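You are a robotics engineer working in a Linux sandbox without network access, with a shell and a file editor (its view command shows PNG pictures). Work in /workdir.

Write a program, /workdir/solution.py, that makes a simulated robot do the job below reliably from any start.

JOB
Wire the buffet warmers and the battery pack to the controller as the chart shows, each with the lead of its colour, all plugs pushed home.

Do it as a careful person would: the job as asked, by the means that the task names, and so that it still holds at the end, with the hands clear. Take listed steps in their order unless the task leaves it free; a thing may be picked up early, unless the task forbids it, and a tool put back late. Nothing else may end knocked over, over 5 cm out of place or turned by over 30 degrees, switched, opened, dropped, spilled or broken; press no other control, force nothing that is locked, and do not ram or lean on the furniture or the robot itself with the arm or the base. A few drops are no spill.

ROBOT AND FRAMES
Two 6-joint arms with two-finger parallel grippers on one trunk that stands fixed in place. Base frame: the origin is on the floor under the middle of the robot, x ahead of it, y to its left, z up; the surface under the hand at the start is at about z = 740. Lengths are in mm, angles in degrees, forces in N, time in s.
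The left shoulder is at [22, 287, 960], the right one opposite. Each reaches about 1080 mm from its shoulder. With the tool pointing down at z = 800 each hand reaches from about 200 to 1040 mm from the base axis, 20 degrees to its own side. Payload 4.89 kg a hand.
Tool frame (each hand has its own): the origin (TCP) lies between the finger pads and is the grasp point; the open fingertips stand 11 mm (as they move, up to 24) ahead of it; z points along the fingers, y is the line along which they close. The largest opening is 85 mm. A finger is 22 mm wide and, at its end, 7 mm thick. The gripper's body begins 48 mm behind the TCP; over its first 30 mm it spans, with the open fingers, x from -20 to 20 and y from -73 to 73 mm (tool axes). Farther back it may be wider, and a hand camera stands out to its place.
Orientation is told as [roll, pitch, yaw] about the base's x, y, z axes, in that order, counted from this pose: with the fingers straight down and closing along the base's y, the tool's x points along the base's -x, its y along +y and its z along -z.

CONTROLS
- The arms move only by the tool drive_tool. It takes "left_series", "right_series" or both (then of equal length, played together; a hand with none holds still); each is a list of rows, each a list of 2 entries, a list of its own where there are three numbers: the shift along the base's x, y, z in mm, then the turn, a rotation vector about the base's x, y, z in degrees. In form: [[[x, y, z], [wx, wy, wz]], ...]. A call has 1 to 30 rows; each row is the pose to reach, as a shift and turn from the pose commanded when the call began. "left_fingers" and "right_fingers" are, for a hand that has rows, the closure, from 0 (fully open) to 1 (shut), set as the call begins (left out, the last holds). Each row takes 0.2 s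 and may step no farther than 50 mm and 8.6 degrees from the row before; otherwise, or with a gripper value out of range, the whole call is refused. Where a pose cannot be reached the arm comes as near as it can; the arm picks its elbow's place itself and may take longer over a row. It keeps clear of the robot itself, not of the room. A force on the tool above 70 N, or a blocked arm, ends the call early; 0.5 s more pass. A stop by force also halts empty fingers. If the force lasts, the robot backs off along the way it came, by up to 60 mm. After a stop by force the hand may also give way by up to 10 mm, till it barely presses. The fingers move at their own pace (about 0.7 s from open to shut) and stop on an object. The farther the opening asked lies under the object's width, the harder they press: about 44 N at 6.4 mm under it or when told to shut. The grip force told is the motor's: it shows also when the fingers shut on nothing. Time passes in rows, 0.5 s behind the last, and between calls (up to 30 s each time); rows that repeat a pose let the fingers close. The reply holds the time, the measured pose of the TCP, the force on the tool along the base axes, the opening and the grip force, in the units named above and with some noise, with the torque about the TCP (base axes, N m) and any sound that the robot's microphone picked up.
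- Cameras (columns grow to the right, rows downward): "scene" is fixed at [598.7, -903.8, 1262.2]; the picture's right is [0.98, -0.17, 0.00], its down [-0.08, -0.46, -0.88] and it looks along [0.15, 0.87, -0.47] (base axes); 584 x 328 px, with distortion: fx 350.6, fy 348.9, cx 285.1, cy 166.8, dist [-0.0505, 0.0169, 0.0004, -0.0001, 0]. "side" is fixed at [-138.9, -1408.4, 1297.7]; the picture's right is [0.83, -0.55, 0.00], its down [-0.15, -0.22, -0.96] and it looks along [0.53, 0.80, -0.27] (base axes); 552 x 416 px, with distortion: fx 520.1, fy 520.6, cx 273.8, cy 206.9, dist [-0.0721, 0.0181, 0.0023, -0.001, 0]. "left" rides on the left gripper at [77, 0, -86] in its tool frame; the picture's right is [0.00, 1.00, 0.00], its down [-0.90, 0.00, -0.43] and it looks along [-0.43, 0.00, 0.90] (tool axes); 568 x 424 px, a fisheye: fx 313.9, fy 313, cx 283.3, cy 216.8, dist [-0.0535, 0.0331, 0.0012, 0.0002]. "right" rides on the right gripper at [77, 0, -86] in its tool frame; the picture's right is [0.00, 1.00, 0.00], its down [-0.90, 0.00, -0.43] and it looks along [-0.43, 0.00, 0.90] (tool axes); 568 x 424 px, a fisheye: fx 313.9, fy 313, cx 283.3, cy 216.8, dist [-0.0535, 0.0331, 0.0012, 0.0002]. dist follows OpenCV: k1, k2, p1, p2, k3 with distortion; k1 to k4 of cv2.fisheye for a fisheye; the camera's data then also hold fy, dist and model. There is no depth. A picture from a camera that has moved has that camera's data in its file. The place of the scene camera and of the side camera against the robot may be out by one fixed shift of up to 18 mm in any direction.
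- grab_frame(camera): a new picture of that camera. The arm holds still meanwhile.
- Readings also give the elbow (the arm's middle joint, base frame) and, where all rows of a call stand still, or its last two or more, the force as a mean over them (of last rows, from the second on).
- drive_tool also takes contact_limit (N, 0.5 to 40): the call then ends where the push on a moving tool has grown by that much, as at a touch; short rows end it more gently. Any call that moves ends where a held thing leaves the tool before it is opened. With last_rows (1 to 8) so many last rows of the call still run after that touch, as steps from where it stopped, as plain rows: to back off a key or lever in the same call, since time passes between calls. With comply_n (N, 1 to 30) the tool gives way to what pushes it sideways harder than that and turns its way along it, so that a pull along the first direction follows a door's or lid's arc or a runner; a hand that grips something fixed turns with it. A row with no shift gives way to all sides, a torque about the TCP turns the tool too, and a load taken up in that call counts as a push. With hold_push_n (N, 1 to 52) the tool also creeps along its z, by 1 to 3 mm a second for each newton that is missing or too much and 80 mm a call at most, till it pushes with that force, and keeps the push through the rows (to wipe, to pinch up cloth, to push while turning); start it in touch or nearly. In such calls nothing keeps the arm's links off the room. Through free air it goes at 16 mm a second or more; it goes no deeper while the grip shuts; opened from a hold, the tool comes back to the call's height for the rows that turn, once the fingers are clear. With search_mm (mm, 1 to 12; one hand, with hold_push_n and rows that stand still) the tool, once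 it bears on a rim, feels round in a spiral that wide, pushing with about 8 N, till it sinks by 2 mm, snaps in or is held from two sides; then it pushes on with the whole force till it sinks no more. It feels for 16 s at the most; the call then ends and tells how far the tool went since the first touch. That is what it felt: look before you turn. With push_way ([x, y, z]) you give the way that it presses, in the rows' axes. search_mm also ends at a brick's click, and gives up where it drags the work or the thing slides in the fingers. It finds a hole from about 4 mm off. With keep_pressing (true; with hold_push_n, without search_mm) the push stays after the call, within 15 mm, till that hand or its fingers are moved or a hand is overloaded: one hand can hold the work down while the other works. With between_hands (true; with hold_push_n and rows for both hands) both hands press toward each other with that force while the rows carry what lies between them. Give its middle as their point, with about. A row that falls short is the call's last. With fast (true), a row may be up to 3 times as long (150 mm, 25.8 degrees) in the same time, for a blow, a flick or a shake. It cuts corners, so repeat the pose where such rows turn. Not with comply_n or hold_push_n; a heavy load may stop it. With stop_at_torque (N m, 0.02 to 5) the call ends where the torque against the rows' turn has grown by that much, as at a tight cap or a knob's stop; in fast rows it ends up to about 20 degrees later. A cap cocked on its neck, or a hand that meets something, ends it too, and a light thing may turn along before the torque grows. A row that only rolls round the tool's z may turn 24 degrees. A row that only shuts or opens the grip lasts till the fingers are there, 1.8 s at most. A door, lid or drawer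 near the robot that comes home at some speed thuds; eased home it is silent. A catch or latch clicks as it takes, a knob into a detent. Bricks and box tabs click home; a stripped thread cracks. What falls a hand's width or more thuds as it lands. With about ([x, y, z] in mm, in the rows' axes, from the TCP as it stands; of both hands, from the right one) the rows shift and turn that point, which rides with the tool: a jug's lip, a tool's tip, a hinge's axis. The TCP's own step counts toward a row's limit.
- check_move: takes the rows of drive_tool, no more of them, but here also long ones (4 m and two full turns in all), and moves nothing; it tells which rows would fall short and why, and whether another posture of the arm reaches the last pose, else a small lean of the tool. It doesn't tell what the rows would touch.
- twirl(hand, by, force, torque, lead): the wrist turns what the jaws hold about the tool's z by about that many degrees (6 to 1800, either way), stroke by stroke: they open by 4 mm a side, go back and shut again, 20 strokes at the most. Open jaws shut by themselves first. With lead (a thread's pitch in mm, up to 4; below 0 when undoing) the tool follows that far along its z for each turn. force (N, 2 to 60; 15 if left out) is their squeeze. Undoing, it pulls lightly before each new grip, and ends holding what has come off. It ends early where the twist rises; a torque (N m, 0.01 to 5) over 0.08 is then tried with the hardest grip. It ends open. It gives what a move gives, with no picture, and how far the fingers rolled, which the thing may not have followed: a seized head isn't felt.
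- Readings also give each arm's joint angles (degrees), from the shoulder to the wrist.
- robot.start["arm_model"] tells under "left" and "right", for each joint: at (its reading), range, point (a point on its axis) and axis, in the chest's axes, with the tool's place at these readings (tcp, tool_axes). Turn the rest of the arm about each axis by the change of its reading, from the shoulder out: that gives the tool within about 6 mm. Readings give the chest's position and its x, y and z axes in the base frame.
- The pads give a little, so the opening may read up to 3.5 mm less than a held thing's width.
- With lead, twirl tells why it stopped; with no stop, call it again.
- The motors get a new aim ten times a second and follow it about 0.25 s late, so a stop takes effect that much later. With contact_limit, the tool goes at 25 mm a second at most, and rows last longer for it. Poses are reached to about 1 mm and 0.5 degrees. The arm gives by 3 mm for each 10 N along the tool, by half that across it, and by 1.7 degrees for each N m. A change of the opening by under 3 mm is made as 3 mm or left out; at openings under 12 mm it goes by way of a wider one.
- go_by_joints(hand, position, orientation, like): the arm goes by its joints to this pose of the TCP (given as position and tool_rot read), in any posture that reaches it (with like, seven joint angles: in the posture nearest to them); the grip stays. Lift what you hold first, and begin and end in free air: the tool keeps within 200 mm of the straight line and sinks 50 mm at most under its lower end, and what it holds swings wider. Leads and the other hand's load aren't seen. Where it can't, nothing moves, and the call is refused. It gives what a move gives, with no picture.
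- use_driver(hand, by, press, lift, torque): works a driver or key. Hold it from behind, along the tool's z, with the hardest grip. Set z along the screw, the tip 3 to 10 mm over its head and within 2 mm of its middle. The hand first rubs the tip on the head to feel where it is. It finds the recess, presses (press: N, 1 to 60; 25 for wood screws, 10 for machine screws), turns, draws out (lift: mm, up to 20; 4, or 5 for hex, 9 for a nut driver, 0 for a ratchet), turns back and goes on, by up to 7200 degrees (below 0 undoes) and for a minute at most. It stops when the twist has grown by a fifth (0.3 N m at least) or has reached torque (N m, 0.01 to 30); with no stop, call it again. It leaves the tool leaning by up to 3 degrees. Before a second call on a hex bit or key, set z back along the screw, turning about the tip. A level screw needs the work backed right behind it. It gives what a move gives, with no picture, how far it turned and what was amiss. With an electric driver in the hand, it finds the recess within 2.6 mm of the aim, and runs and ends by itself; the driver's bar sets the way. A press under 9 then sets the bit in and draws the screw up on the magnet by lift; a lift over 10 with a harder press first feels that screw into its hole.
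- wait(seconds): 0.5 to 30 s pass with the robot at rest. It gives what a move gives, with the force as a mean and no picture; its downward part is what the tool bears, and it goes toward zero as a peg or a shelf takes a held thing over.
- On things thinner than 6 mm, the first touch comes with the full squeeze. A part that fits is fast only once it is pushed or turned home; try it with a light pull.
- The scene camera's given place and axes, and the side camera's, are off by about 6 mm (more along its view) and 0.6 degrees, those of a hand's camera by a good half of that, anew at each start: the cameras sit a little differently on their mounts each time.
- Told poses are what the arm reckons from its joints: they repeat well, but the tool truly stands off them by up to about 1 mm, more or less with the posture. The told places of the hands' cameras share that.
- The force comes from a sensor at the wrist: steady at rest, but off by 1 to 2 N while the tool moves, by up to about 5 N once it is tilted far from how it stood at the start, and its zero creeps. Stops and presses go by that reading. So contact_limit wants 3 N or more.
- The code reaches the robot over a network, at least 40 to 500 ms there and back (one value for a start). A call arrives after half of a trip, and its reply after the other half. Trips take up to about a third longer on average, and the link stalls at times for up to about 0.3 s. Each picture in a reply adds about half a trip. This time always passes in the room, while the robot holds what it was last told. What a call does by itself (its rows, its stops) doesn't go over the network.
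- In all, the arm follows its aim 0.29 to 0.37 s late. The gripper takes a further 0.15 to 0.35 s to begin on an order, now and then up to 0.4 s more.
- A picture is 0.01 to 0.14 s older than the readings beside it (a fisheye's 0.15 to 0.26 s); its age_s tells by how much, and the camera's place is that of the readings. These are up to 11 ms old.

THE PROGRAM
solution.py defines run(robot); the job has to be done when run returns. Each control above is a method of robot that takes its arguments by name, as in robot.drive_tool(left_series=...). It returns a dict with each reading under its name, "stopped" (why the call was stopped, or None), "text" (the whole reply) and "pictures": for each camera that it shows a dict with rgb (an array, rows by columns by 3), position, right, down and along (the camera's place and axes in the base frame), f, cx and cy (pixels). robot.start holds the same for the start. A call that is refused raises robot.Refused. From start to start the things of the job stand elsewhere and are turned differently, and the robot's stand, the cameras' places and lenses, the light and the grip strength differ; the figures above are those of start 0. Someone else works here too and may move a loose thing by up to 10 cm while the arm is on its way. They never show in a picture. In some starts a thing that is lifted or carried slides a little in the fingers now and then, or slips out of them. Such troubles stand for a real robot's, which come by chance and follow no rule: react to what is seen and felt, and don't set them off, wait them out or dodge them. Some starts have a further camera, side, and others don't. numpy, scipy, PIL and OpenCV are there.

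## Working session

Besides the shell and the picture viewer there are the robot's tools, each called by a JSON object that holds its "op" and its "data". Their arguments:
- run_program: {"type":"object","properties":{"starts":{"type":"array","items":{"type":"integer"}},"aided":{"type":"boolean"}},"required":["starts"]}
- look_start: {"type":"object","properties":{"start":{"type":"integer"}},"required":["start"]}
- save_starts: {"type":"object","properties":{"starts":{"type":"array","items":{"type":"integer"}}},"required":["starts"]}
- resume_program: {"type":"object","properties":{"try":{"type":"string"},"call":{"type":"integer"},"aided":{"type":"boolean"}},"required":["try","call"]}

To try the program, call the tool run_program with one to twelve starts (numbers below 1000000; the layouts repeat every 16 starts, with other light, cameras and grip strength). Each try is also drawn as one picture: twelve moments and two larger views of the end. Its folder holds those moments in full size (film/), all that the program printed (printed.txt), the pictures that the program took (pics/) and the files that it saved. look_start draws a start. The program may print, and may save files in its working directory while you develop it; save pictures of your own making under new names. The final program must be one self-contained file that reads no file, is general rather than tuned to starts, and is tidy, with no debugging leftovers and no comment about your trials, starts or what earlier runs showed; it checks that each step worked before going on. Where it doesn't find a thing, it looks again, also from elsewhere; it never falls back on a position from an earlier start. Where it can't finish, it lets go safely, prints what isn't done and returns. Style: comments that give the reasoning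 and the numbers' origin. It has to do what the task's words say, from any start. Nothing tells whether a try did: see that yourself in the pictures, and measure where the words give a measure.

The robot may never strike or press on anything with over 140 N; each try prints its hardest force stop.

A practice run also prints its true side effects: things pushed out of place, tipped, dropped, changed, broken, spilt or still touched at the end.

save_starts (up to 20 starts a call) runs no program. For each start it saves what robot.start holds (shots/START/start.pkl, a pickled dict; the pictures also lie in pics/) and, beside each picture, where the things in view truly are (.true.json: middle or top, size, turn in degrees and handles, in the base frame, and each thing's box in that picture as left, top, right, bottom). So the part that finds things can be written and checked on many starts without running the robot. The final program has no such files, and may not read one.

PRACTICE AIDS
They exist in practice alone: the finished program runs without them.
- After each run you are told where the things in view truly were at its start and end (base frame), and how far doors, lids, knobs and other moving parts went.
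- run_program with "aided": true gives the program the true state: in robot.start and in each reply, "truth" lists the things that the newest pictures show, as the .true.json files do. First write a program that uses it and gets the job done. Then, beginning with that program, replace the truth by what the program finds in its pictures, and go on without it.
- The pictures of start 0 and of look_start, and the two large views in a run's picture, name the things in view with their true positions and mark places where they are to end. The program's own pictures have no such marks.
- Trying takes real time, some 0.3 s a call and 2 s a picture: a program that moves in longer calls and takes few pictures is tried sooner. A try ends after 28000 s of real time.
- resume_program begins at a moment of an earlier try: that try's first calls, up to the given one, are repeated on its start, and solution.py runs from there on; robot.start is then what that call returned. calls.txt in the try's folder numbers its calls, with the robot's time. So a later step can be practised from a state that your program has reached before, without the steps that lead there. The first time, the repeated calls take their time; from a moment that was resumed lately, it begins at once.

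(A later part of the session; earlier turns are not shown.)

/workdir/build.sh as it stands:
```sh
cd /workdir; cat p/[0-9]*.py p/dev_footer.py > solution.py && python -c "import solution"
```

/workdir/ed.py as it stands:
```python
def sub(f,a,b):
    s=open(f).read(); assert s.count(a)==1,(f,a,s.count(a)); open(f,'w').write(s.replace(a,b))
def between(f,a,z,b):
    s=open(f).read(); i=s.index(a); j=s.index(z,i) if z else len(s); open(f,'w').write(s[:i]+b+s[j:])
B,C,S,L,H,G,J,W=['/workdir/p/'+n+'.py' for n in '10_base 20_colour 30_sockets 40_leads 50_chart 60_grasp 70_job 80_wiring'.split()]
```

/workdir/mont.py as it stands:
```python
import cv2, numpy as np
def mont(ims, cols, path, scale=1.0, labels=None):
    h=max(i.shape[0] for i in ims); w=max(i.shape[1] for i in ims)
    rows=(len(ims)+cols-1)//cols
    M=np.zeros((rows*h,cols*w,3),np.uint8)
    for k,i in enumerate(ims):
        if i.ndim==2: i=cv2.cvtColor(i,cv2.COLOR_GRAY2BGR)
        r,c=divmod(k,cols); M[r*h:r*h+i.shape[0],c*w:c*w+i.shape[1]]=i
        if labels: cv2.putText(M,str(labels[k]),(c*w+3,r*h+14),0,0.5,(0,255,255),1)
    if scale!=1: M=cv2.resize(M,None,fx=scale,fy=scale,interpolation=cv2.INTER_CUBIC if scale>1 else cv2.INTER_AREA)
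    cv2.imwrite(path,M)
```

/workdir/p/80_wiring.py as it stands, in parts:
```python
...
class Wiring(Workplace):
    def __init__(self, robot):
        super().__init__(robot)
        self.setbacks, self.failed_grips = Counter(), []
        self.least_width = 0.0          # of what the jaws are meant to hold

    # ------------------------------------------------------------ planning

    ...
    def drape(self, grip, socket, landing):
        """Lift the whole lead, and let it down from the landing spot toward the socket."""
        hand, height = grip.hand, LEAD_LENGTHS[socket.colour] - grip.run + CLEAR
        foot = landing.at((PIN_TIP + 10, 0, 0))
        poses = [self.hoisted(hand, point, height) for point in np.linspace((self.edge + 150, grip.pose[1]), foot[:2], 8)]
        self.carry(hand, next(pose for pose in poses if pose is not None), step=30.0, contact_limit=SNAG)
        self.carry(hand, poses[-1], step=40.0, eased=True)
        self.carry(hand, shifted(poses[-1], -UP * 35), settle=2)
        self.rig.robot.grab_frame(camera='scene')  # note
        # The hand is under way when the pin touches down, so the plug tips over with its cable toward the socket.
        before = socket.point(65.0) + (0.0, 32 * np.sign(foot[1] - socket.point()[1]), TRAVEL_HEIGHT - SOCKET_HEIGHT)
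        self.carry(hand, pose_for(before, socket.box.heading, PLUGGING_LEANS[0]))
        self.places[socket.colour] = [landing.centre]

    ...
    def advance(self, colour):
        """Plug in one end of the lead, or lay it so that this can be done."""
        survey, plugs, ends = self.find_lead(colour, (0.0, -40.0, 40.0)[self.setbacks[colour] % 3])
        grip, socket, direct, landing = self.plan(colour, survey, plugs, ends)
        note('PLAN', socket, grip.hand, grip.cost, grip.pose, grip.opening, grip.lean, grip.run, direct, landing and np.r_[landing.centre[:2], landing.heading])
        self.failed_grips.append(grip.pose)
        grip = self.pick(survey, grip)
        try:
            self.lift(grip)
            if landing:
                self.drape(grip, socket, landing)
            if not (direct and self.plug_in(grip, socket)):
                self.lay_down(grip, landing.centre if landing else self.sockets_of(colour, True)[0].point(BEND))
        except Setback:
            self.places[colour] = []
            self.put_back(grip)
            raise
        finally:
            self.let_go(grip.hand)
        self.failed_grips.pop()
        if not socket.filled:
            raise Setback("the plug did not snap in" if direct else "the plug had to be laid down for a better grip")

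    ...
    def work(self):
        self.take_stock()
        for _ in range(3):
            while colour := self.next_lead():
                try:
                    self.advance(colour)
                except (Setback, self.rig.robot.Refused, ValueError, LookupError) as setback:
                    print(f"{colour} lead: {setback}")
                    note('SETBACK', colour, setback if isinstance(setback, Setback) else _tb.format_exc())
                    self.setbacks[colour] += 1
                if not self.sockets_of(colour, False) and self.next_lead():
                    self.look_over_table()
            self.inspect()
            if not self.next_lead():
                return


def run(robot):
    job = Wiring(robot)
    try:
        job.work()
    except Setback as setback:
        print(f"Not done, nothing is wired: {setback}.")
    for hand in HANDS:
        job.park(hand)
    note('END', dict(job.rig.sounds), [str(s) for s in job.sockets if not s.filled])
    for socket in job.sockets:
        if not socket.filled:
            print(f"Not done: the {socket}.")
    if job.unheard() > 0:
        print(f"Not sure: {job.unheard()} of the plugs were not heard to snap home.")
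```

```bash
cd /workdir && grep -v '  \.' runs/021*/log.txt | sed "s/'name': 'red plug', //; s/'size': \[14.0, 14.0, 50.0\], //" | grep -v ' ring ' | cut -c1-200
```

```text
[c2 p1] rolled {'centre': [869.0, 24.0, 782.0], 'yaw': 90.0, 'tilt': 90, 'foot_top_z': [772.0, 792.0]}
[c3 p1] PUSH True [-15.2, -3.1, 1.1]
[c4 p1] ROLL {'centre': [885.0, 25.0, 782.0], 'yaw': 90.0, 'tilt': 90, 'foot_top_z': [772.0, 792.0]} {'snap': 1, 'pop': 0}
[c6 p1] TRIAL 0 7 133.0
[c11 p2] PUSH False [-23.3, -3.1, 7.4]
[c15 p2] ROCK -7.0 {'snap': 1, 'pop': 1} [-7.1, 1.8, -1.7]
[c17 p2] ROCK 7.0 {'snap': 1, 'pop': 1} [-9.4, 2.2, 0.6]
[c23 p2] PUSH True [-17.4, 3.7, 0.8]
[c24 p2] PUSHED red plug in the controller False True [-2.4, 1.8, 0.5] [-4.5, 4.0, -0.2]
[c24 p2]  done True {'centre': [885.0, 26.0, 783.0], 'yaw': 156.0, 'tilt': 87, 'foot_top_z': [775.0, 791.0]} 165.7
[c28 p2]  out {'centre': [845.0, 23.0, 783.0], 'yaw': 150.0, 'tilt': 88, 'foot_top_z': [775.0, 790.0]} {'snap': 2, 'pop': 2}
[c28 p2] TRIAL 0 -7 173.7
[c34 p3] PUSH True [-0.1, 0.4, -0.6]
[c35 p3] PUSHED red plug in the controller False True [2.3, 1.2, -1.4] [-0.6, 2.9, -2.6]
[c35 p3]  done True {'centre': [885.0, 26.0, 780.0], 'yaw': 10.0, 'tilt': 95, 'foot_top_z': [771.0, 790.0]} 187.8
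[c39 p3]  out {'centre': [845.0, 26.0, 780.0], 'yaw': 13.0, 'tilt': 93, 'foot_top_z': [772.0, 789.0]} {'snap': 3, 'pop': 3}
[c39 p3] TRIAL 3.5 -4 195.2
[c45 p4] PUSH False [1.2, 2.3, -0.6]
[c49 p4] ROCK -7.0 {'snap': 3, 'pop': 3} [-18.1, -2.0, 2.5]
[c51 p4] ROCK 7.0 {'snap': 3, 'pop': 3} [-26.4, -4.1, 2.9]
[c56 p4] PUSH True [-1.8, 2.1, -0.2]
[c57 p4] PUSHED red plug in the controller False True [7.0, 2.9, -0.1] [0.0, 4.1, -0.2]
[c57 p4]  done True {'centre': [885.0, 27.0, 782.0], 'yaw': 115.0, 'tilt': 90, 'foot_top_z': [775.0, 789.0]} 230.7
[c61 p4]  out {'centre': [846.0, 26.0, 782.0], 'yaw': 88.0, 'tilt': 90, 'foot_top_z': [775.0, 789.0]} {'snap': 4, 'pop': 4}
[c61 p4] TRIAL -3 10 238.5
[c67 p5] PUSH False [-25.2, -0.7, 5.8]
[c71 p5] ROCK -7.0 {'snap': 4, 'pop': 4} [-19.0, -1.8, 5.6]
[c73 p5] ROCK 7.0 {'snap': 5, 'pop': 4} [-14.3, 1.2, 1.7]
[c74 p5] PUSHED red plug in the controller False True [0.5, 0.4, -0.8] [-0.4, 3.7, -0.4]
[c74 p5]  done True {'centre': [885.0, 28.0, 784.0], 'yaw': 175.0, 'tilt': 85, 'foot_top_z': [775.0, 793.0]} 262.3
[c78 p5]  out {'centre': [845.0, 28.0, 783.0], 'yaw': 174.0, 'tilt': 87, 'foot_top_z': [775.0, 791.0]} {'snap': 5, 'pop': 5}
[c78 p5] TRIAL 6 0 269.9
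[c83 p6] PUSH False [-0.4, -0.3, -1.0]
[c86 p6] PUSHED red plug in the controller False False [-10.3, 0.3, -0.1] [0.5, -0.3, -0.8]
[c93 p7] PUSH False [-0.4, -0.4, -1.1]
[c96 p7] PUSHED red plug in the controller True False [-11.7, 2.0, -0.9] [0.9, -0.4, -1.0]
[c103 p8] PUSH False [-2.7, -1.8, 0.9]
[c107 p8] ROCK -7.0 {'snap': 5, 'pop': 5} [-14.3, -1.2, 0.8]
[c109 p8] ROCK 7.0 {'snap': 6, 'pop': 5} [-14.7, -0.4, -1.6]
[c110 p8] PUSHED red plug in the controller True True [2.3, 1.3, 1.9] [-6.8, -0.2, -4.5]
[c110 p8]  done True {'centre': [885.0, 28.0, 784.0], 'yaw': 159.0, 'tilt': 84, 'foot_top_z': [774.0, 793.0]} 356.1
[c114 p8]  out {'centre': [845.0, 25.0, 783.0], 'yaw': 145.0, 'tilt': 87, 'foot_top_z': [774.0, 791.0]} {'snap': 6, 'pop': 6}
[c114 p8] TRIAL 0 -14 364.3
[c119 p9] PUSH False [-25.5, -1.7, -1.6]
[c122 p9] PUSHED red plug in the controller False False [-14.7, 1.3, -2.9] [1.1, -0.4, -1.4]
[c129 p10] PUSH False [-2.0, -0.3, -0.1]
[c133 p10] ROCK -7.0 {'snap': 6, 'pop': 6} [-16.9, -4.6, 5.0]
[c135 p10] ROCK 7.0 {'snap': 6, 'pop': 6} [-26.1, -3.6, 4.4]
[c140 p10] PUSH True [-1.8, 1.1, 1.0]
[c141 p10] PUSHED red plug in the controller True True [3.2, 2.6, -3.5] [-0.5, 4.1, 0.8]
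[c141 p10]  done True {'centre': [885.0, 29.0, 782.0], 'yaw': -93.0, 'tilt': 90, 'foot_top_z': [775.0, 789.0]} 432.9
[c145 p10]  out {'centre': [845.0, 26.0, 782.0], 'yaw': -167.0, 'tilt': 89, 'foot_top_z': [775.0, 789.0]} {'snap': 7, 'pop': 7}
[c145 p10] real 957.1 cpu 3.8
```

```bash
cd /workdir && python - <<'E'
from ed import *
sub(W,"""        self.rig.robot.grab_frame(camera='scene')  # note
""","")
sub(W,'''        except Setback:
            self.places[colour] = []
''','''        except self.mishaps:
            self.places[colour] = []
''')
sub(W,'''except (Setback, self.rig.robot.Refused, ValueError, LookupError) as setback:''','''except self.mishaps as setback:''')
sub(W,'''        self.least_width = 0.0          # of what the jaws are meant to hold
''','''        self.least_width = 0.0          # of what the jaws are meant to hold
        self.mishaps = (Setback, robot.Refused, ValueError, LookupError)     # the last two: a picture shows too little
''')
sub(W,'''    except Setback as setback:
        print(f"Not done, nothing is wired: {setback}.")
''','''    except job.mishaps as setback:
        print(f"The job is not finished: {setback}.")
''')
E
sh build.sh
```

```text
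(no output)
```

{"op": "run_program", "data": {"starts": [49,52,54,55,57,58,59,60]}}

```text
start 49: the program ran to its end; ended at 1300 s after 524 calls; force stops 0; side effects: none; picture: runs/022_start49/film.png
truly, at the start (base frame, mm): red lead middle [636.0, -410.0, 743.0]; red plug middle [649.0, -265.0, 747.0], turned 70.0 degrees; red plug middle [690.0, -275.0, 747.0], turned 102.0 degrees; blue lead middle [647.0, 325.0, 743.0]; blue plug middle [642.0, 180.0, 747.0], turned 81.0 degrees; blue plug middle [683.0, 184.0, 747.0], turned 92.0 degrees; yellow lead middle [725.0, 120.0, 743.0]; yellow plug middle [713.0, -47.0, 747.0], turned 82.0 degrees; yellow plug middle [755.0, -45.0, 747.0], turned 121.0 degrees; green lead middle [678.0, -76.0, 745.0]; green plug middle [699.0, 25.0, 747.0], turned 164.0 degrees; green plug middle [741.0, 24.0, 747.0], turned -118.0 degrees; white lead middle [776.0, -322.0, 743.0]; white plug middle [740.0, -173.0, 747.0], turned 151.0 degrees; white plug middle [777.0, -153.0, 747.0], turned 107.0 degrees
truly, at the end (base frame, mm): red lead middle [695.0, 159.0, 778.0]; red plug middle [802.0, 337.0, 782.0], turned -96.0 degrees; red plug middle [804.0, 24.0, 782.0], turned 51.0 degrees; blue lead middle [673.0, 134.0, 756.0]; blue plug middle [805.0, 69.0, 782.0], turned -167.0 degrees; blue plug middle [819.0, 185.0, 782.0], turned -148.0 degrees; yellow lead middle [685.0, -212.0, 766.0]; yellow plug middle [834.0, -373.0, 782.0], turned -92.0 degrees; yellow plug middle [803.0, -22.0, 782.0], turned 172.0 degrees; green lead middle [677.0, -173.0, 760.0]; green plug middle [801.0, -67.0, 782.0], turned -87.0 degrees; green plug middle [654.0, -311.0, 754.0], turned -123.0 degrees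; white lead middle [681.0, -292.0, 766.0]; white plug middle [800.0, -112.0, 782.0], turned -85.0 degrees; white plug middle [811.0, -503.0, 782.0], turned 96.0 degrees
green lead: the hand was held up on its way
green lead: the hand was held up on its way
green lead: the hand was held up on its way
green lead: the plug had to be laid down for a better grip
green lead: the hand was held up on its way
green lead: the hand was held up on its way
green lead: there is no clear spot to lay the plug on
green lead: the hand was held up on its way
green lead: there is no clear spot to lay the plug on
Not done: the green plug in the warmer.

start 52: the program ran to its end; ended at 886 s after 340 calls; force stops 0; side effects: none; picture: runs/022_start52/film.png
truly, at the start (base frame, mm): red lead middle [637.0, -368.0, 743.0]; red plug middle [653.0, -224.0, 747.0], turned 69.0 degrees; red plug middle [694.0, -235.0, 747.0], turned 100.0 degrees; blue lead middle [645.0, 359.0, 743.0]; blue plug middle [651.0, 213.0, 747.0], turned 88.0 degrees; blue plug middle [692.0, 221.0, 747.0], turned 92.0 degrees; yellow lead middle [752.0, 212.0, 743.0]; yellow plug middle [734.0, 46.0, 747.0], turned 79.0 degrees; yellow plug middle [776.0, 47.0, 747.0], turned 119.0 degrees; green lead middle [648.0, -24.0, 743.0]; green plug middle [626.0, 92.0, 747.0], turned 147.0 degrees; green plug middle [668.0, 93.0, 747.0], turned 116.0 degrees; white lead middle [753.0, -335.0, 743.0]; white plug middle [738.0, -173.0, 747.0], turned 101.0 degrees; white plug middle [780.0, -167.0, 747.0], turned 95.0 degrees
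truly, at the end (base frame, mm): red lead middle [705.0, 233.0, 771.0]; red plug middle [836.0, 385.0, 782.0], turned 177.0 degrees; red plug middle [806.0, 73.0, 782.0], turned 17.0 degrees; blue lead middle [693.0, 196.0, 757.0]; blue plug middle [835.0, 238.0, 782.0], turned -173.0 degrees; blue plug middle [809.0, 118.0, 782.0], turned 158.0 degrees; yellow lead middle [682.0, -166.0, 762.0]; yellow plug middle [834.0, -325.0, 782.0], turned -153.0 degrees; yellow plug middle [803.0, 27.0, 782.0], turned 41.0 degrees; green lead middle [696.0, -102.0, 761.0]; green plug middle [800.0, -17.0, 782.0], turned -21.0 degrees; green plug middle [807.0, -187.0, 782.0], turned 50.0 degrees; white lead middle [675.0, -227.0, 767.0]; white plug middle [797.0, -62.0, 782.0], turned 85.0 degrees; white plug middle [788.0, -453.0, 782.0], turned 92.0 degrees; battery pack middle [864.0, -450.0, 791.0], turned -88.0 degrees
white lead: the plug had to be laid down for a better grip

start 54: the program ran to its end; ended at 1234 s after 461 calls; force stops 0; side effects: none; picture: runs/022_start54/film.png
truly, at the start (base frame, mm): red lead middle [733.0, -449.0, 743.0]; red plug middle [682.0, -314.0, 747.0], turned 36.0 degrees; red plug middle [726.0, -304.0, 747.0], turned 72.0 degrees; blue lead middle [765.0, 205.0, 743.0]; blue plug middle [702.0, 74.0, 747.0], turned 68.0 degrees; blue plug middle [740.0, 63.0, 747.0], turned -104.0 degrees; yellow lead middle [744.0, 59.0, 743.0]; yellow plug middle [758.0, -107.0, 747.0], turned -171.0 degrees; yellow plug middle [799.0, -99.0, 747.0], turned 129.0 degrees; green lead middle [700.0, -224.0, 743.0]; green plug middle [664.0, -122.0, 747.0], turned 54.0 degrees; green plug middle [706.0, -122.0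, 747.0], turned -26.0 degrees; white lead middle [760.0, -418.0, 744.0]; white plug middle [809.0, -259.0, 747.0], turned -36.0 degrees; white plug middle [848.0, -274.0, 747.0], turned 56.0 degrees; milk warmer middle [936.0, 131.0, 781.0], turned -86.0 degrees
truly, at the end (base frame, mm): red lead middle [777.0, 150.0, 762.0]; red plug middle [885.0, -25.0, 783.0], turned 170.0 degrees; red plug middle [856.0, 288.0, 782.0], turned 95.0 degrees; blue lead middle [741.0, 73.0, 754.0]; blue plug middle [885.0, 20.0, 782.0], turned 154.0 degrees; blue plug middle [873.0, 126.0, 781.0], turned 94.0 degrees; yellow lead middle [743.0, -249.0, 754.0]; yellow plug middle [864.0, -431.0, 782.0], turned 68.0 degrees; yellow plug middle [886.0, -70.0, 782.0], turned -146.0 degrees; green lead middle [785.0, -222.0, 775.0]; green plug middle [886.0, -115.0, 782.0], turned 41.0 degrees; green plug middle [884.0, -278.0, 782.0], turned -72.0 degrees; white lead middle [760.0, -362.0, 755.0]; white plug middle [886.0, -160.0, 782.0], turned -1.0 degrees; white plug middle [885.0, -551.0, 782.0], turned -90.0 degrees
white lead: the hand was held up on its way
white lead: the plug had to be laid down for a better grip
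white lead: the plug had to be laid down for a better grip
red lead: the hand was held up on its way
red lead: the hand was held up on its way
red lead: the plug had to be laid down for a better grip

start 55: the program ran to its end; ended at 1153 s after 477 calls; force stops 0; side effects: none; picture: runs/022_start55/film.png
truly, at the start (base frame, mm): red lead middle [698.0, -320.0, 743.0]; red plug middle [674.0, -177.0, 747.0], turned 83.0 degrees; red plug middle [716.0, -176.0, 747.0], turned 122.0 degrees; blue lead middle [766.0, 365.0, 743.0]; blue plug middle [711.0, 238.0, 747.0], turned 36.0 degrees; blue plug middle [748.0, 218.0, 747.0], turned 77.0 degrees; yellow lead middle [783.0, 240.0, 743.0]; yellow plug middle [778.0, 73.0, 747.0], turned 84.0 degrees; yellow plug middle [820.0, 77.0, 747.0], turned 124.0 degrees; green lead middle [695.0, -85.0, 743.0]; green plug middle [666.0, 27.0, 747.0], turned -24.0 degrees; green plug middle [707.0, 20.0, 747.0], turned -29.0 degrees; white lead middle [789.0, -290.0, 743.0]; white plug middle [794.0, -123.0, 747.0], turned 112.0 degrees; white plug middle [836.0, -130.0, 747.0], turned 92.0 degrees; egg warmer middle [936.0, -262.0, 781.0], turned -88.0 degrees
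truly, at the end (base frame, mm): red lead middle [751.0, 265.0, 761.0]; red plug middle [885.0, 122.0, 781.0], turned 45.0 degrees; red plug middle [850.0, 420.0, 781.0], turned -154.0 degrees; blue lead middle [749.0, 225.0, 768.0]; blue plug middle [886.0, 288.0, 782.0], turned 171.0 degrees; blue plug middle [885.0, 166.0, 782.0], turned 43.0 degrees; yellow lead middle [740.0, -96.0, 757.0]; yellow plug middle [874.0, -264.0, 782.0], turned -177.0 degrees; yellow plug middle [885.0, 76.0, 782.0], turned 175.0 degrees; green lead middle [780.0, -62.0, 762.0]; green plug middle [885.0, 31.0, 782.0], turned 2.0 degrees; green plug middle [886.0, -128.0, 782.0], turned 65.0 degrees; white lead middle [724.0, -201.0, 767.0]; white plug middle [885.0, -14.0, 781.0], turned -131.0 degrees; white plug middle [817.0, -399.0, 782.0], turned -100.0 degrees
yellow lead: the hand was held up on its way
white lead: the plug had to be laid down for a better grip

start 57: the program ran to its end; ended at 999 s after 405 calls; force stops 0; side effects: none; picture: runs/022_start57/film.png
truly, at the start (base frame, mm): red lead middle [606.0, -317.0, 743.0]; red plug middle [620.0, -173.0, 747.0], turned 20.0 degrees; red plug middle [661.0, -183.0, 747.0], turned 52.0 degrees; blue lead middle [698.0, 327.0, 743.0]; blue plug middle [641.0, 193.0, 747.0], turned 62.0 degrees; blue plug middle [682.0, 183.0, 747.0], turned 67.0 degrees; yellow lead middle [794.0, 207.0, 743.0]; yellow plug middle [764.0, 43.0, 747.0], turned 75.0 degrees; yellow plug middle [806.0, 40.0, 747.0], turned 115.0 degrees; green lead middle [596.0, -121.0, 743.0]; green plug middle [636.0, -10.0, 747.0], turned -119.0 degrees; green plug middle [672.0, -31.0, 747.0], turned -25.0 degrees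; white lead middle [758.0, -287.0, 743.0]; white plug middle [736.0, -128.0, 747.0], turned 114.0 degrees; white plug middle [777.0, -118.0, 747.0], turned 99.0 degrees; egg warmer middle [858.0, -315.0, 781.0], turned -105.0 degrees
truly, at the end (base frame, mm): red lead middle [718.0, 231.0, 759.0]; red plug middle [836.0, 385.0, 782.0], turned -59.0 degrees; red plug middle [836.0, 75.0, 782.0], turned -26.0 degrees; blue lead middle [695.0, 174.0, 761.0]; blue plug middle [835.0, 120.0, 781.0], turned 177.0 degrees; blue plug middle [835.0, 238.0, 782.0], turned 90.0 degrees; yellow lead middle [675.0, -132.0, 779.0]; yellow plug middle [785.0, -296.0, 782.0], turned 58.0 degrees; yellow plug middle [835.0, 30.0, 782.0], turned 143.0 degrees; green lead middle [726.0, -85.0, 773.0]; green plug middle [821.0, -169.0, 782.0], turned 85.0 degrees; green plug middle [836.0, -15.0, 782.0], turned 91.0 degrees; white lead middle [709.0, -248.0, 773.0]; white plug middle [836.0, -60.0, 782.0], turned -102.0 degrees; white plug middle [835.0, -461.0, 781.0], turned 90.0 degrees
white lead: the plug had to be laid down for a better grip

start 58: the program ran to its end; ended at 801 s after 345 calls; force stops 0; side effects: none; picture: runs/022_start58/film.png
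truly, at the start (base frame, mm): red lead middle [647.0, -379.0, 743.0]; red plug middle [654.0, -234.0, 747.0], turned 73.0 degrees; red plug middle [695.0, -242.0, 747.0], turned 104.0 degrees; blue lead middle [623.0, 292.0, 743.0]; blue plug middle [650.0, 149.0, 747.0], turned 102.0 degrees; blue plug middle [690.0, 163.0, 747.0], turned 102.0 degrees; yellow lead middle [754.0, 245.0, 743.0]; yellow plug middle [738.0, 79.0, 747.0], turned 80.0 degrees; yellow plug middle [780.0, 80.0, 747.0], turned 120.0 degrees; green lead middle [594.0, -79.0, 742.0]; green plug middle [648.0, 26.0, 747.0], turned -66.0 degrees; green plug middle [681.0, 1.0, 747.0], turned -23.0 degrees; white lead middle [738.0, -237.0, 743.0]; white plug middle [707.0, -72.0, 747.0], turned 124.0 degrees; white plug middle [749.0, -70.0, 747.0], turned 104.0 degrees; milk warmer middle [888.0, 238.0, 781.0], turned -93.0 degrees
truly, at the end (base frame, mm): red lead middle [725.0, 229.0, 764.0]; red plug middle [828.0, 79.0, 782.0], turned 36.0 degrees; red plug middle [815.0, 383.0, 782.0], turned -114.0 degrees; blue lead middle [684.0, 184.0, 756.0]; blue plug middle [832.0, 124.0, 782.0], turned 174.0 degrees; blue plug middle [812.0, 242.0, 782.0], turned -164.0 degrees; yellow lead middle [708.0, -153.0, 775.0]; yellow plug middle [835.0, -325.0, 782.0], turned -167.0 degrees; yellow plug middle [825.0, 34.0, 782.0], turned -66.0 degrees; green lead middle [718.0, -97.0, 760.0]; green plug middle [820.0, -11.0, 782.0], turned 5.0 degrees; green plug middle [828.0, -182.0, 782.0], turned -6.0 degrees; white lead middle [663.0, -232.0, 754.0]; white plug middle [816.0, -56.0, 782.0], turned -6.0 degrees; white plug middle [768.0, -437.0, 781.0], turned -3.0 degrees; battery pack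 middle [843.0, -440.0, 791.0], turned -92.0 degrees

start 59: the program ran to its end; ended at 991 s after 373 calls; force stops 0; side effects: none; picture: runs/022_start59/film.png
truly, at the start (base frame, mm): red lead middle [639.0, -483.0, 741.0]; red plug middle [667.0, -341.0, 747.0], turned -32.0 degrees; red plug middle [707.0, -355.0, 747.0], turned -17.0 degrees; blue lead middle [745.0, 291.0, 743.0]; blue plug middle [696.0, 156.0, 747.0], turned -83.0 degrees; blue plug middle [738.0, 145.0, 747.0], turned -100.0 degrees; yellow lead middle [758.0, 36.0, 743.0]; yellow plug middle [760.0, -131.0, 747.0], turned 83.0 degrees; yellow plug middle [801.0, -125.0, 747.0], turned 118.0 degrees; green lead middle [747.0, -42.0, 746.0]; green plug middle [752.0, 73.0, 747.0], turned -82.0 degrees; green plug middle [794.0, 69.0, 747.0], turned -90.0 degrees; white lead middle [801.0, -420.0, 743.0]; white plug middle [778.0, -259.0, 747.0], turned 105.0 degrees; white plug middle [819.0, -251.0, 747.0], turned 98.0 degrees
truly, at the end (base frame, mm): red lead middle [770.0, 119.0, 771.0]; red plug middle [885.0, 284.0, 782.0], turned 61.0 degrees; red plug middle [884.0, -25.0, 782.0], turned 35.0 degrees; blue lead middle [744.0, 76.0, 764.0]; blue plug middle [885.0, 20.0, 782.0], turned 119.0 degrees; blue plug middle [886.0, 138.0, 781.0], turned -175.0 degrees; yellow lead middle [748.0, -250.0, 759.0]; yellow plug middle [886.0, -425.0, 782.0], turned 102.0 degrees; yellow plug middle [886.0, -70.0, 782.0], turned -157.0 degrees; green lead middle [763.0, -184.0, 757.0]; green plug middle [885.0, -115.0, 781.0], turned -6.0 degrees; green plug middle [847.0, -281.0, 781.0], turned -4.0 degrees; white lead middle [761.0, -323.0, 769.0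]; white plug middle [885.0, -161.0, 782.0], turned 91.0 degrees; white plug middle [848.0, -547.0, 782.0], turned 145.0 degrees
red lead: the jaws closed on 18.1 mm
white lead: the plug had to be laid down for a better grip
yellow lead: the jaws closed on 8.4 mm

start 60: the program ran to its end; ended at 985 s after 383 calls; force stops 0; side effects: none; picture: runs/022_start60/film.png
truly, at the start (base frame, mm): red lead middle [678.0, -453.0, 743.0]; red plug middle [633.0, -315.0, 747.0], turned 94.0 degrees; red plug middle [674.0, -308.0, 747.0], turned 126.0 degrees; blue lead middle [710.0, 312.0, 743.0]; blue plug middle [703.0, 167.0, 747.0], turned 83.0 degrees; blue plug middle [745.0, 171.0, 747.0], turned 87.0 degrees; yellow lead middle [781.0, 248.0, 743.0]; yellow plug middle [779.0, 81.0, 747.0], turned 87.0 degrees; yellow plug middle [820.0, 85.0, 747.0], turned 146.0 degrees; green lead middle [719.0, -155.0, 743.0]; green plug middle [700.0, -40.0, 747.0], turned 108.0 degrees; green plug middle [742.0, -38.0, 747.0], turned 97.0 degrees; white lead middle [738.0, -352.0, 743.0]; white plug middle [753.0, -184.0, 747.0], turned -126.0 degrees; white plug middle [788.0, -208.0, 747.0], turned 26.0 degrees; coffee warmer middle [865.0, 272.0, 781.0], turned -88.0 degrees
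truly, at the end (base frame, mm): red lead middle [699.0, 116.0, 762.0]; red plug middle [836.0, -25.0, 782.0], turned 72.0 degrees; red plug middle [790.0, 269.0, 782.0], turned 92.0 degrees; blue lead middle [696.0, 86.0, 760.0]; blue plug middle [836.0, 20.0, 782.0], turned -178.0 degrees; blue plug middle [835.0, 138.0, 782.0], turned -49.0 degrees; yellow lead middle [682.0, -240.0, 764.0]; yellow plug middle [796.0, -422.0, 782.0], turned 85.0 degrees; yellow plug middle [836.0, -70.0, 782.0], turned 90.0 degrees; green lead middle [733.0, -192.0, 770.0]; green plug middle [835.0, -277.0, 782.0], turned 89.0 degrees; green plug middle [836.0, -115.0, 782.0], turned 91.0 degrees; white lead middle [758.0, -368.0, 754.0]; white plug middle [831.0, -557.0, 781.0], turned -13.0 degrees; white plug middle [836.0, -160.0, 782.0], turned 46.0 degrees
yellow lead: the plug had to be laid down for a better grip
```

```bash
cd /workdir; grep -v '  \.' runs/022_start49/log.txt | grep -e PLAN -e SETBACK -e PUSHED -e ' lay ' -e END -e real | cut -c1-210; cat show.py cl.py tr.py; ls runs/022_start49/film
```

```text
[c30 p18] PLAN blue plug in the controller left 0.1 [640.8, 185.2, 766.7, -83.3, 14.8] 26.0 15.0 0.0 True [695.2, 377.9, 91.6]
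[c47 p20] PUSHED blue plug in the controller False True [3.8, 0.7, -0.1] [-2.5, -0.0, -0.4]
[c56 p23] PLAN blue plug in the warmer left 0.2 [696.8, 380.4, 766.7, 51.0, 15.0] 26.0 15.0 0.0 True None
[c70 p25] PUSHED blue plug in the warmer False True [13.2, -0.6, -0.9] [-1.8, -0.6, -0.3]
[c89 p34] PLAN red plug in the controller right 0.0 [688.2, -281.8, 766.7, 76.8, 15.0] 26.0 15.0 0.0 True [650.2, 287.9, 102.0]
[c105 p36] PUSHED red plug in the controller False True [-0.2, 0.2, 0.6] [-3.4, 1.6, 1.8]
[c115 p39] PLAN red plug in the warmer left 1.1 [634.1, 310.9, 766.8, 93.1, 16.4] 26.0 15.0 0.0 True None
[c128 p41] PUSHED red plug in the warmer False True [9.8, -0.1, -0.7] [3.3, 1.3, -1.3]
[c147 p50] PLAN green plug in the controller right 2.8 [698.4, 18.4, 766.7, 88.6, 15.5] 26.0 15.0 0.0 True [710.2, -297.1, -88.1]
[c159 p51] SETBACK green the hand was held up on its way
[c165 p54] PLAN yellow plug in the controller right 4.4 [755.1, -41.1, 770.6, -87.1, 9.0] 22.0 10.0 0.0 True [695.2, -432.1, -91.2]
[c183 p56] PUSHED yellow plug in the controller False True [1.5, 0.3, 0.0] [-2.8, 3.5, 0.4]
[c192 p59] PLAN yellow plug in the warmer right 8.1 [710.2, -384.0, 766.4, -84.9, 11.9] 20.0 10.0 0.0 True None
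[c205 p61] PUSHED yellow plug in the warmer False True [3.0, 0.5, 0.1] [-2.7, 0.2, 3.2]
[c224 p70] PLAN green plug in the controller right 0.0 [699.4, -229.0, 766.7, 69.1, 15.0] 26.0 15.0 0.0 True [710.2, -252.1, -88.0]
[c240 p72] PUSHED green plug in the controller False True [0.0, -0.1, 0.5] [-0.3, 2.9, 1.3]
[c249 p75] PLAN green plug in the warmer right 3.8 [723.4, -306.2, 765.7, -46.7, 0.0] 18.0 0.0 32.8 False None
[c259 p75] SETBACK green the hand was held up on its way
[c275 p84] PLAN green plug in the warmer right 5.5 [684.9, -291.0, 764.7, -40.3, 0.0] 18.0 0.0 78.1 False None
[c286 p84] SETBACK green the hand was held up on its way
[c292 p87] PLAN white plug in the controller right 1.2 [743.3, -179.4, 766.9, 119.4, 17.8] 26.0 15.0 0.0 True [710.2, -492.1, -88.7]
[c309 p89] PUSHED white plug in the controller False True [0.1, 0.3, 0.4] [-1.4, 0.3, 3.0]
[c318 p92] PLAN white plug in the battery right 0.1 [693.3, -512.6, 766.6, -97.7, 13.6] 26.0 15.0 0.0 True None
[c331 p94] PUSHED white plug in the battery False True [3.0, 0.2, 0.0] [-2.9, -1.4, 1.2]
[c350 p103] PLAN green plug in the warmer right 9.7 [729.5, -367.8, 766.6, 107.5, 36.7] 20.0 32.0 0.0 False None
[c356 p104] lay [710.2, -266.8, 746.8, -90.0]
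[c362 p104] SETBACK green the plug had to be laid down for a better grip
[c368 p107] PLAN green plug in the warmer right 4.7 [654.3, -278.6, 772.9, -56.9, 0.0] 18.0 0.0 37.7 False None
[c378 p107] SETBACK green the hand was held up on its way
[c394 p116] PLAN green plug in the warmer right 6.4 [638.2, -282.9, 775.5, -43.7, 0.0] 18.0 0.0 47.5 False None
[c404 p116] SETBACK green the hand was held up on its way
[c426 p128] PLAN green plug in the warmer right 8.0 [663.1, -196.5, 783.3, 4.1, 0.0] 18.0 0.0 188.8 False None
[c436 p128] SETBACK green there is no clear spot to lay the plug on
[c464 p143] PLAN green plug in the warmer right 7.1 [636.3, -292.1, 774.0, -42.3, 0.0] 18.0 0.0 34.1 False None
[c474 p143] SETBACK green the hand was held up on its way
[c502 p158] PLAN green plug in the warmer right 9.2 [642.4, -203.3, 778.9, -153.9, 0.0] 18.0 0.0 163.4 False None
[c513 p158] SETBACK green there is no clear spot to lay the plug on
[c524 p164] END {'snap': 9, 'pop': 0} ['green plug in the warmer']
[c524 p164] real 3566.6 cpu 81.9
import sys,glob,cv2
from mont import mont
run=sys.argv[1]; fs=[f for f in sorted(glob.glob(f'runs/{run}/pics/*.png'),key=lambda f:int(f.split('/')[-1].split('_')[0])) if '/000_' not in f]
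idx=eval(sys.argv[2]); sc=float(sys.argv[3]) if len(sys.argv)>3 else 0.75; cols=int(sys.argv[4]) if len(sys.argv)>4 else 4
idx=[i for i in idx if i<len(fs)]; print(len(fs))
ims=[cv2.rotate(cv2.imread(fs[i]),cv2.ROTATE_180) if 'left' in fs[i] or 'right' in fs[i] else cv2.imread(fs[i]) for i in idx]
mont(ims,cols,'v/a.png',sc,idx)
import sys,pickle,numpy as np
c=pickle.load(open(f'runs/{sys.argv[1]}/calls.pkl','rb'))
for k in eval(sys.argv[2]):
    n,kw,L=c[k]
    if n!='drive_tool': print(k,n,kw); continue
    h='left' if 'left_series' in kw else 'right'
    print(k,h[0],len(kw[h+'_series']),np.round(kw[h+'_series'][-1][0],1).tolist(),kw.get('contact_limit') and round(float(kw['contact_limit']),1),'->',L[h+'_position'],L[h+'_tool_rot'][1:],'F',L[h+'_contact_force'],'w',L[h+'_gripper_width'],'t',L['t'],*[l[:200] for l in L['text'].split('\n') if not l.startswith(('left_','right_','t:','chest','left joints','right joints'))])
import sys,pickle,numpy as np
c=pickle.load(open(f'runs/{sys.argv[1]}/calls.pkl','rb'))
for k in eval(sys.argv[2]):
    L=c[k][2]; h='left' if 'left_series' in c[k][1] else 'right'
    if h+'_position' not in L: continue
    t=min([t for t in L.get('truth',[]) if t['name']==sys.argv[3]+' plug'],key=lambda t:np.linalg.norm(np.array(t['centre'])-L[h+'_position']),default=None)
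    if t: print(k,t['centre'],t.get('tilt'),t.get('foot_top_z'),'| tool',L[h+'_position'],L[h+'_tool_rot'][1],L[h+'_contact_force'],L[h+'_wrist_torque'])
00_0s.png
01_55s.png
02_108s.png
03_151s.png
04_221s.png
05_316s.png
06_395s.png
07_559s.png
08_785s.png
09_972s.png
10_1141s.png
11_1300s.png
```

View /workdir/runs/022_start49/film.png

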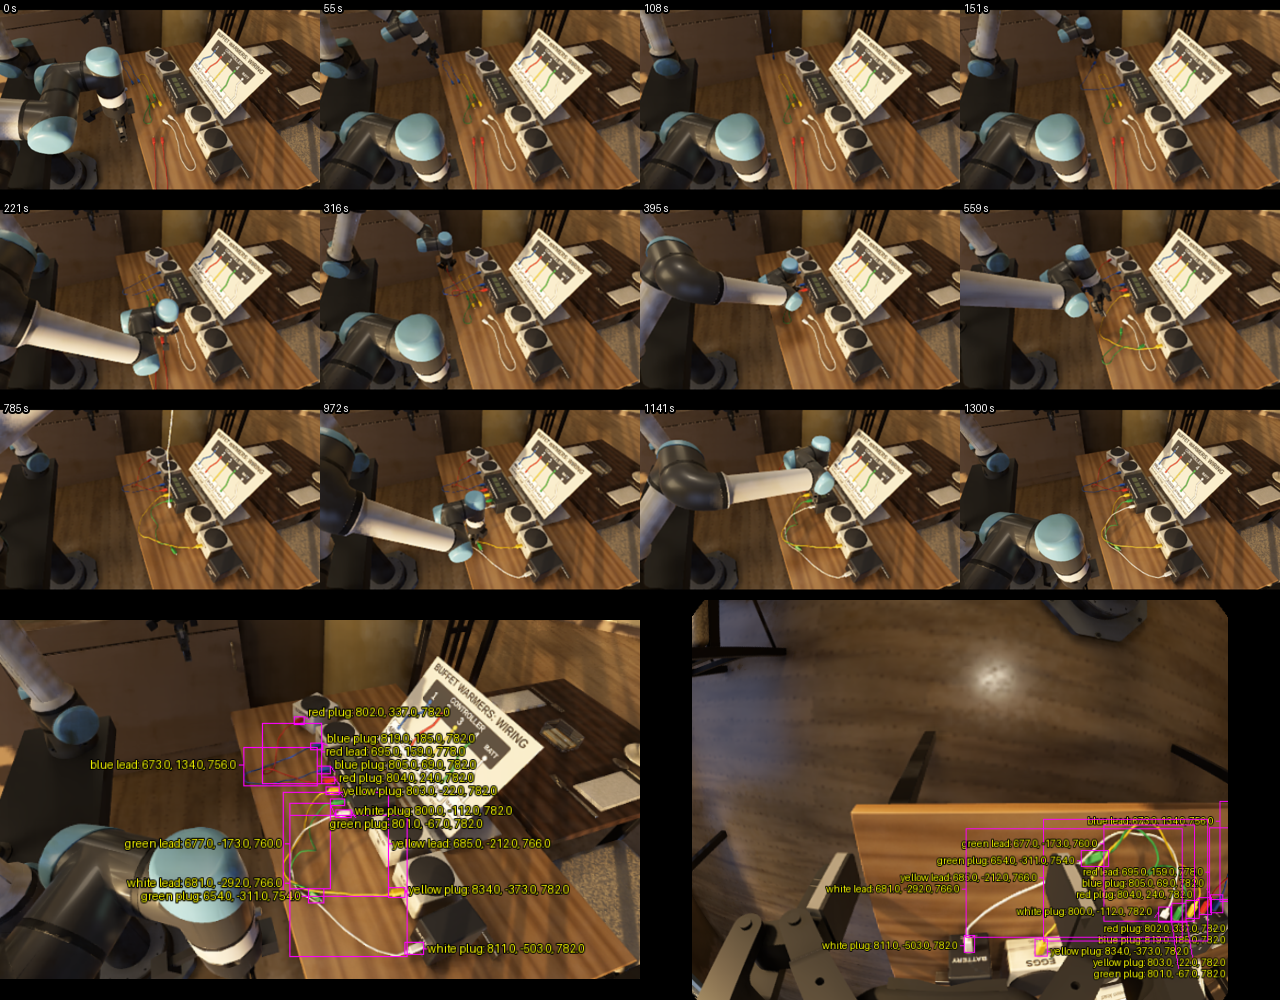

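```bash
cd /workdir && python cl.py 022_start49 "list(range(151,159))+list(range(252,258))+list(range(278,284))+list(range(371,376))+list(range(398,402))" | cut -c1-330; for r in 54 55; do grep -B8 'SETBACK.*held up' runs/022_start$r/log.txt | grep -e stop -e reach -e touch -e ended| cut -c1-250; done; python show.py 022_start49 "[47,48,49,50,51,52,53,72,73,74,81,82]" 0.6 4
```

```text
151 grab_frame {'camera': 'right'}
152 r 13 [-0.3, 0.1, -44.8] 7.0 -> [698.5, 18.6, 767.2] [-15.3, 88.9] F [0.5, 0.2, 0.7] w 26.3 t 385.4
153 r 6 [0.0, 0.0, 0.0] None -> [699.3, 18.4, 768.0] [-15.4, 89.6] F [0.1, -0.1, 3.2] w 14.8 t 388.3
154 r 7 [0.0, 0.0, 121.8] 5.0 -> [698.2, 18.7, 771.3] [-15.5, 89.5] F [0.2, 1.1, -0.4] w 15.7 t 389.7 stopped in row 1 (right hand): the force on the tool changed by as much as was asked; the commanded pose now lies on the row's line, as far along as the tool got
155 r 1 [1.1, -0.3, 0.0] None -> [699.9, 18.2, 771.0] [-15.4, 89.4] F [-0.2, 0.7, -0.7] w 15.7 t 390.8
156 r 1 [-0.6, 0.2, 3.0] 7.0 -> [699.0, 18.4, 773.8] [-15.4, 89.4] F [0.0, 1.1, 0.0] w 15.7 t 392.0
157 r 6 [0.0, 0.0, 0.0] None -> [699.1, 18.3, 773.8] [-15.5, 89.1] F [0.7, 1.3, -0.1] w 26.3 t 394.5
158 r 3 [-0.1, -9.4, 33.7] None -> [698.6, 9.0, 807.5] [-15.5, 89.1] F [0.0, 1.8, -0.8] w 26.3 t 396.1
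252 r 13 [-0.5, 0.4, -45.6] 7.0 -> [723.6, -306.6, 765.6] [0.0, -47.0] F [0.1, 1.3, -0.2] w 18.5 t 650.1
253 r 6 [0.0, 0.0, 0.0] None -> [723.6, -306.5, 765.7] [0.0, -47.0] F [-0.1, 1.4, 0.0] w 3.6 t 652.9
254 r 7 [0.0, 0.0, 124.1] 5.0 -> [723.8, -306.8, 837.4] [0.0, -47.0] F [1.9, -0.1, -1.0] w 3.6 t 657.0 stopped in row 5 (right hand): the force on the tool changed by as much as was asked; the commanded pose now lies on the row's line, as far along as the tool got
255 r 1 [-0.2, 0.3, 0.0] None -> [723.3, -306.4, 837.0] [0.0, -47.0] F [2.9, -0.9, -1.6] w 3.6 t 658.1
256 r 7 [0.3, -0.1, -65.3] 7.0 -> [723.0, -305.9, 772.7] [0.3, -47.0] F [-0.1, 1.2, 0.6] w 3.6 t 661.6
257 r 6 [0.0, 0.0, 0.0] None -> [723.0, -305.9, 772.6] [0.3, -47.0] F [0.1, 1.2, 0.6] w 26.3 t 664.4
278 r 13 [0.2, -0.5, -45.8] 7.0 -> [685.4, -291.3, 765.0] [0.0, -40.5] F [0.5, 1.2, 2.0] w 18.5 t 707.3 stopped in row 13 (right hand): the force on the tool changed by as much as was asked; the commanded pose now lies on the row's line, as far along as the tool got
279 r 2 [0.0, 0.0, 1.2] None -> [685.4, -291.4, 766.2] [0.0, -40.5] F [0.7, 1.3, 0.8] w 17.9 t 708.6
280 r 6 [0.0, 0.0, 0.0] None -> [685.4, -291.5, 766.2] [0.0, -40.5] F [0.7, 1.1, 0.7] w 3.9 t 715.5
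281 r 7 [10.5, 20.4, 123.6] 5.0 -> [693.6, -279.1, 845.9] [-0.1, -40.5] F [3.6, -1.1, -1.0] w 3.9 t 720.0 stopped in row 6 (right hand): the force on the tool changed by as much as was asked; the commanded pose now lies on the row's line, as far along as the tool got
282 r 1 [-8.2, -12.4, 0.0] None -> [685.1, -291.1, 845.5] [0.1, -40.5] F [3.8, -0.2, -1.5] w 3.9 t 721.1
283 r 8 [0.3, -0.4, -73.3] 7.0 -> [683.5, -290.9, 772.5] [-0.1, -40.5] F [-0.4, 1.4, 0.5] w 3.9 t 725.0
371 r 13 [-0.4, 0.3, -45.7] 7.0 -> [654.5, -278.7, 772.3] [-0.1, -57.0] F [0.2, 0.8, 1.1] w 17.9 t 957.4
372 r 6 [0.0, 0.0, 0.0] None -> [654.5, -278.8, 772.3] [-0.1, -57.0] F [-0.1, 0.8, 1.2] w 2.8 t 960.1
373 r 6 [0.0, 0.0, 117.5] 5.0 -> [655.4, -279.6, 881.0] [-0.1, -57.0] F [2.4, 0.1, -1.6] w 3.1 t 965.6 stopped in row 6 (right hand): the force on the tool changed by as much as was asked; the commanded pose now lies on the row's line, as far along as the tool got
374 r 1 [-0.9, 0.8, 0.0] None -> [654.3, -278.0, 880.2] [-0.1, -57.0] F [4.5, -1.7, -2.1] w 3.1 t 966.8
375 r 11 [0.2, -0.8, -101.9] 7.0 -> [653.8, -278.2, 778.9] [-0.1, -57.0] F [0.4, 1.0, 0.7] w 3.1 t 971.9
398 r 6 [0.0, 0.0, 0.0] None -> [637.6, -282.7, 775.0] [-0.1, -43.6] F [0.8, 1.1, 0.3] w 3.1 t 1019.8
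399 r 6 [5.5, 7.3, 114.8] 5.0 -> [644.0, -277.4, 877.3] [0.1, -43.6] F [3.4, -1.2, -1.7] w 3.6 t 1025.2 stopped in row 6 (right hand): the force on the tool changed by as much as was asked; the commanded pose now lies on the row's line, as far along as the tool got
400 r 1 [-6.4, -5.3, 0.0] None -> [637.8, -282.2, 876.4] [-0.1, -43.6] F [6.2, -1.9, -2.7] w 3.6 t 1026.4
401 r 10 [-0.2, -0.5, -95.4] 7.0 -> [636.3, -281.9, 782.1] [-0.2, -43.6] F [0.3, 1.5, 0.1] w 3.6 t 1031.1
[c158 p51]   . r [810.1, -262.5, 936.0] [-15.8, 64.8] F [2.5, 1.2, -5.7] w 13.9 t 391.4 stopped in row 3 (right hand): the force on the tool changed by as much as was asked; the commanded pose now l
[c301 p82]   . r [788.3, -265.1, 919.3] [-13.3, 95.6] F [2.4, 1.2, -4.9] w 13.9 t 823.6 stopped in row 2 (right hand): the force on the tool changed by as much as was asked; the commanded pose now l
[c329 p92]   . r [789.7, -264.9, 920.1] [-13.9, 100.4] F [2.2, 1.4, -5.7] w 13.9 t 888.3 stopped in row 2 (right hand): the force on the tool changed by as much as was asked; the commanded pose now l
[c217 p67]   . r [778.8, 77.7, 935.7] [-15.4, -76.3] F [0.2, -0.6, -0.2] w 14.0 t 502.1 right hand out of reach, approached as far as the arm can: row 2 (row 2: joint 3 at its end (1 is at the shoul
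[c218 p67]   . r [777.6, 79.0, 944.6] [-16.0, -74.4] F [0.2, -0.7, -0.1] w 14.0 t 503.6 right hand out of reach, approached as far as the arm can: row 3 (row 3: joint 3 at its end (1 is at the shoul
164
```

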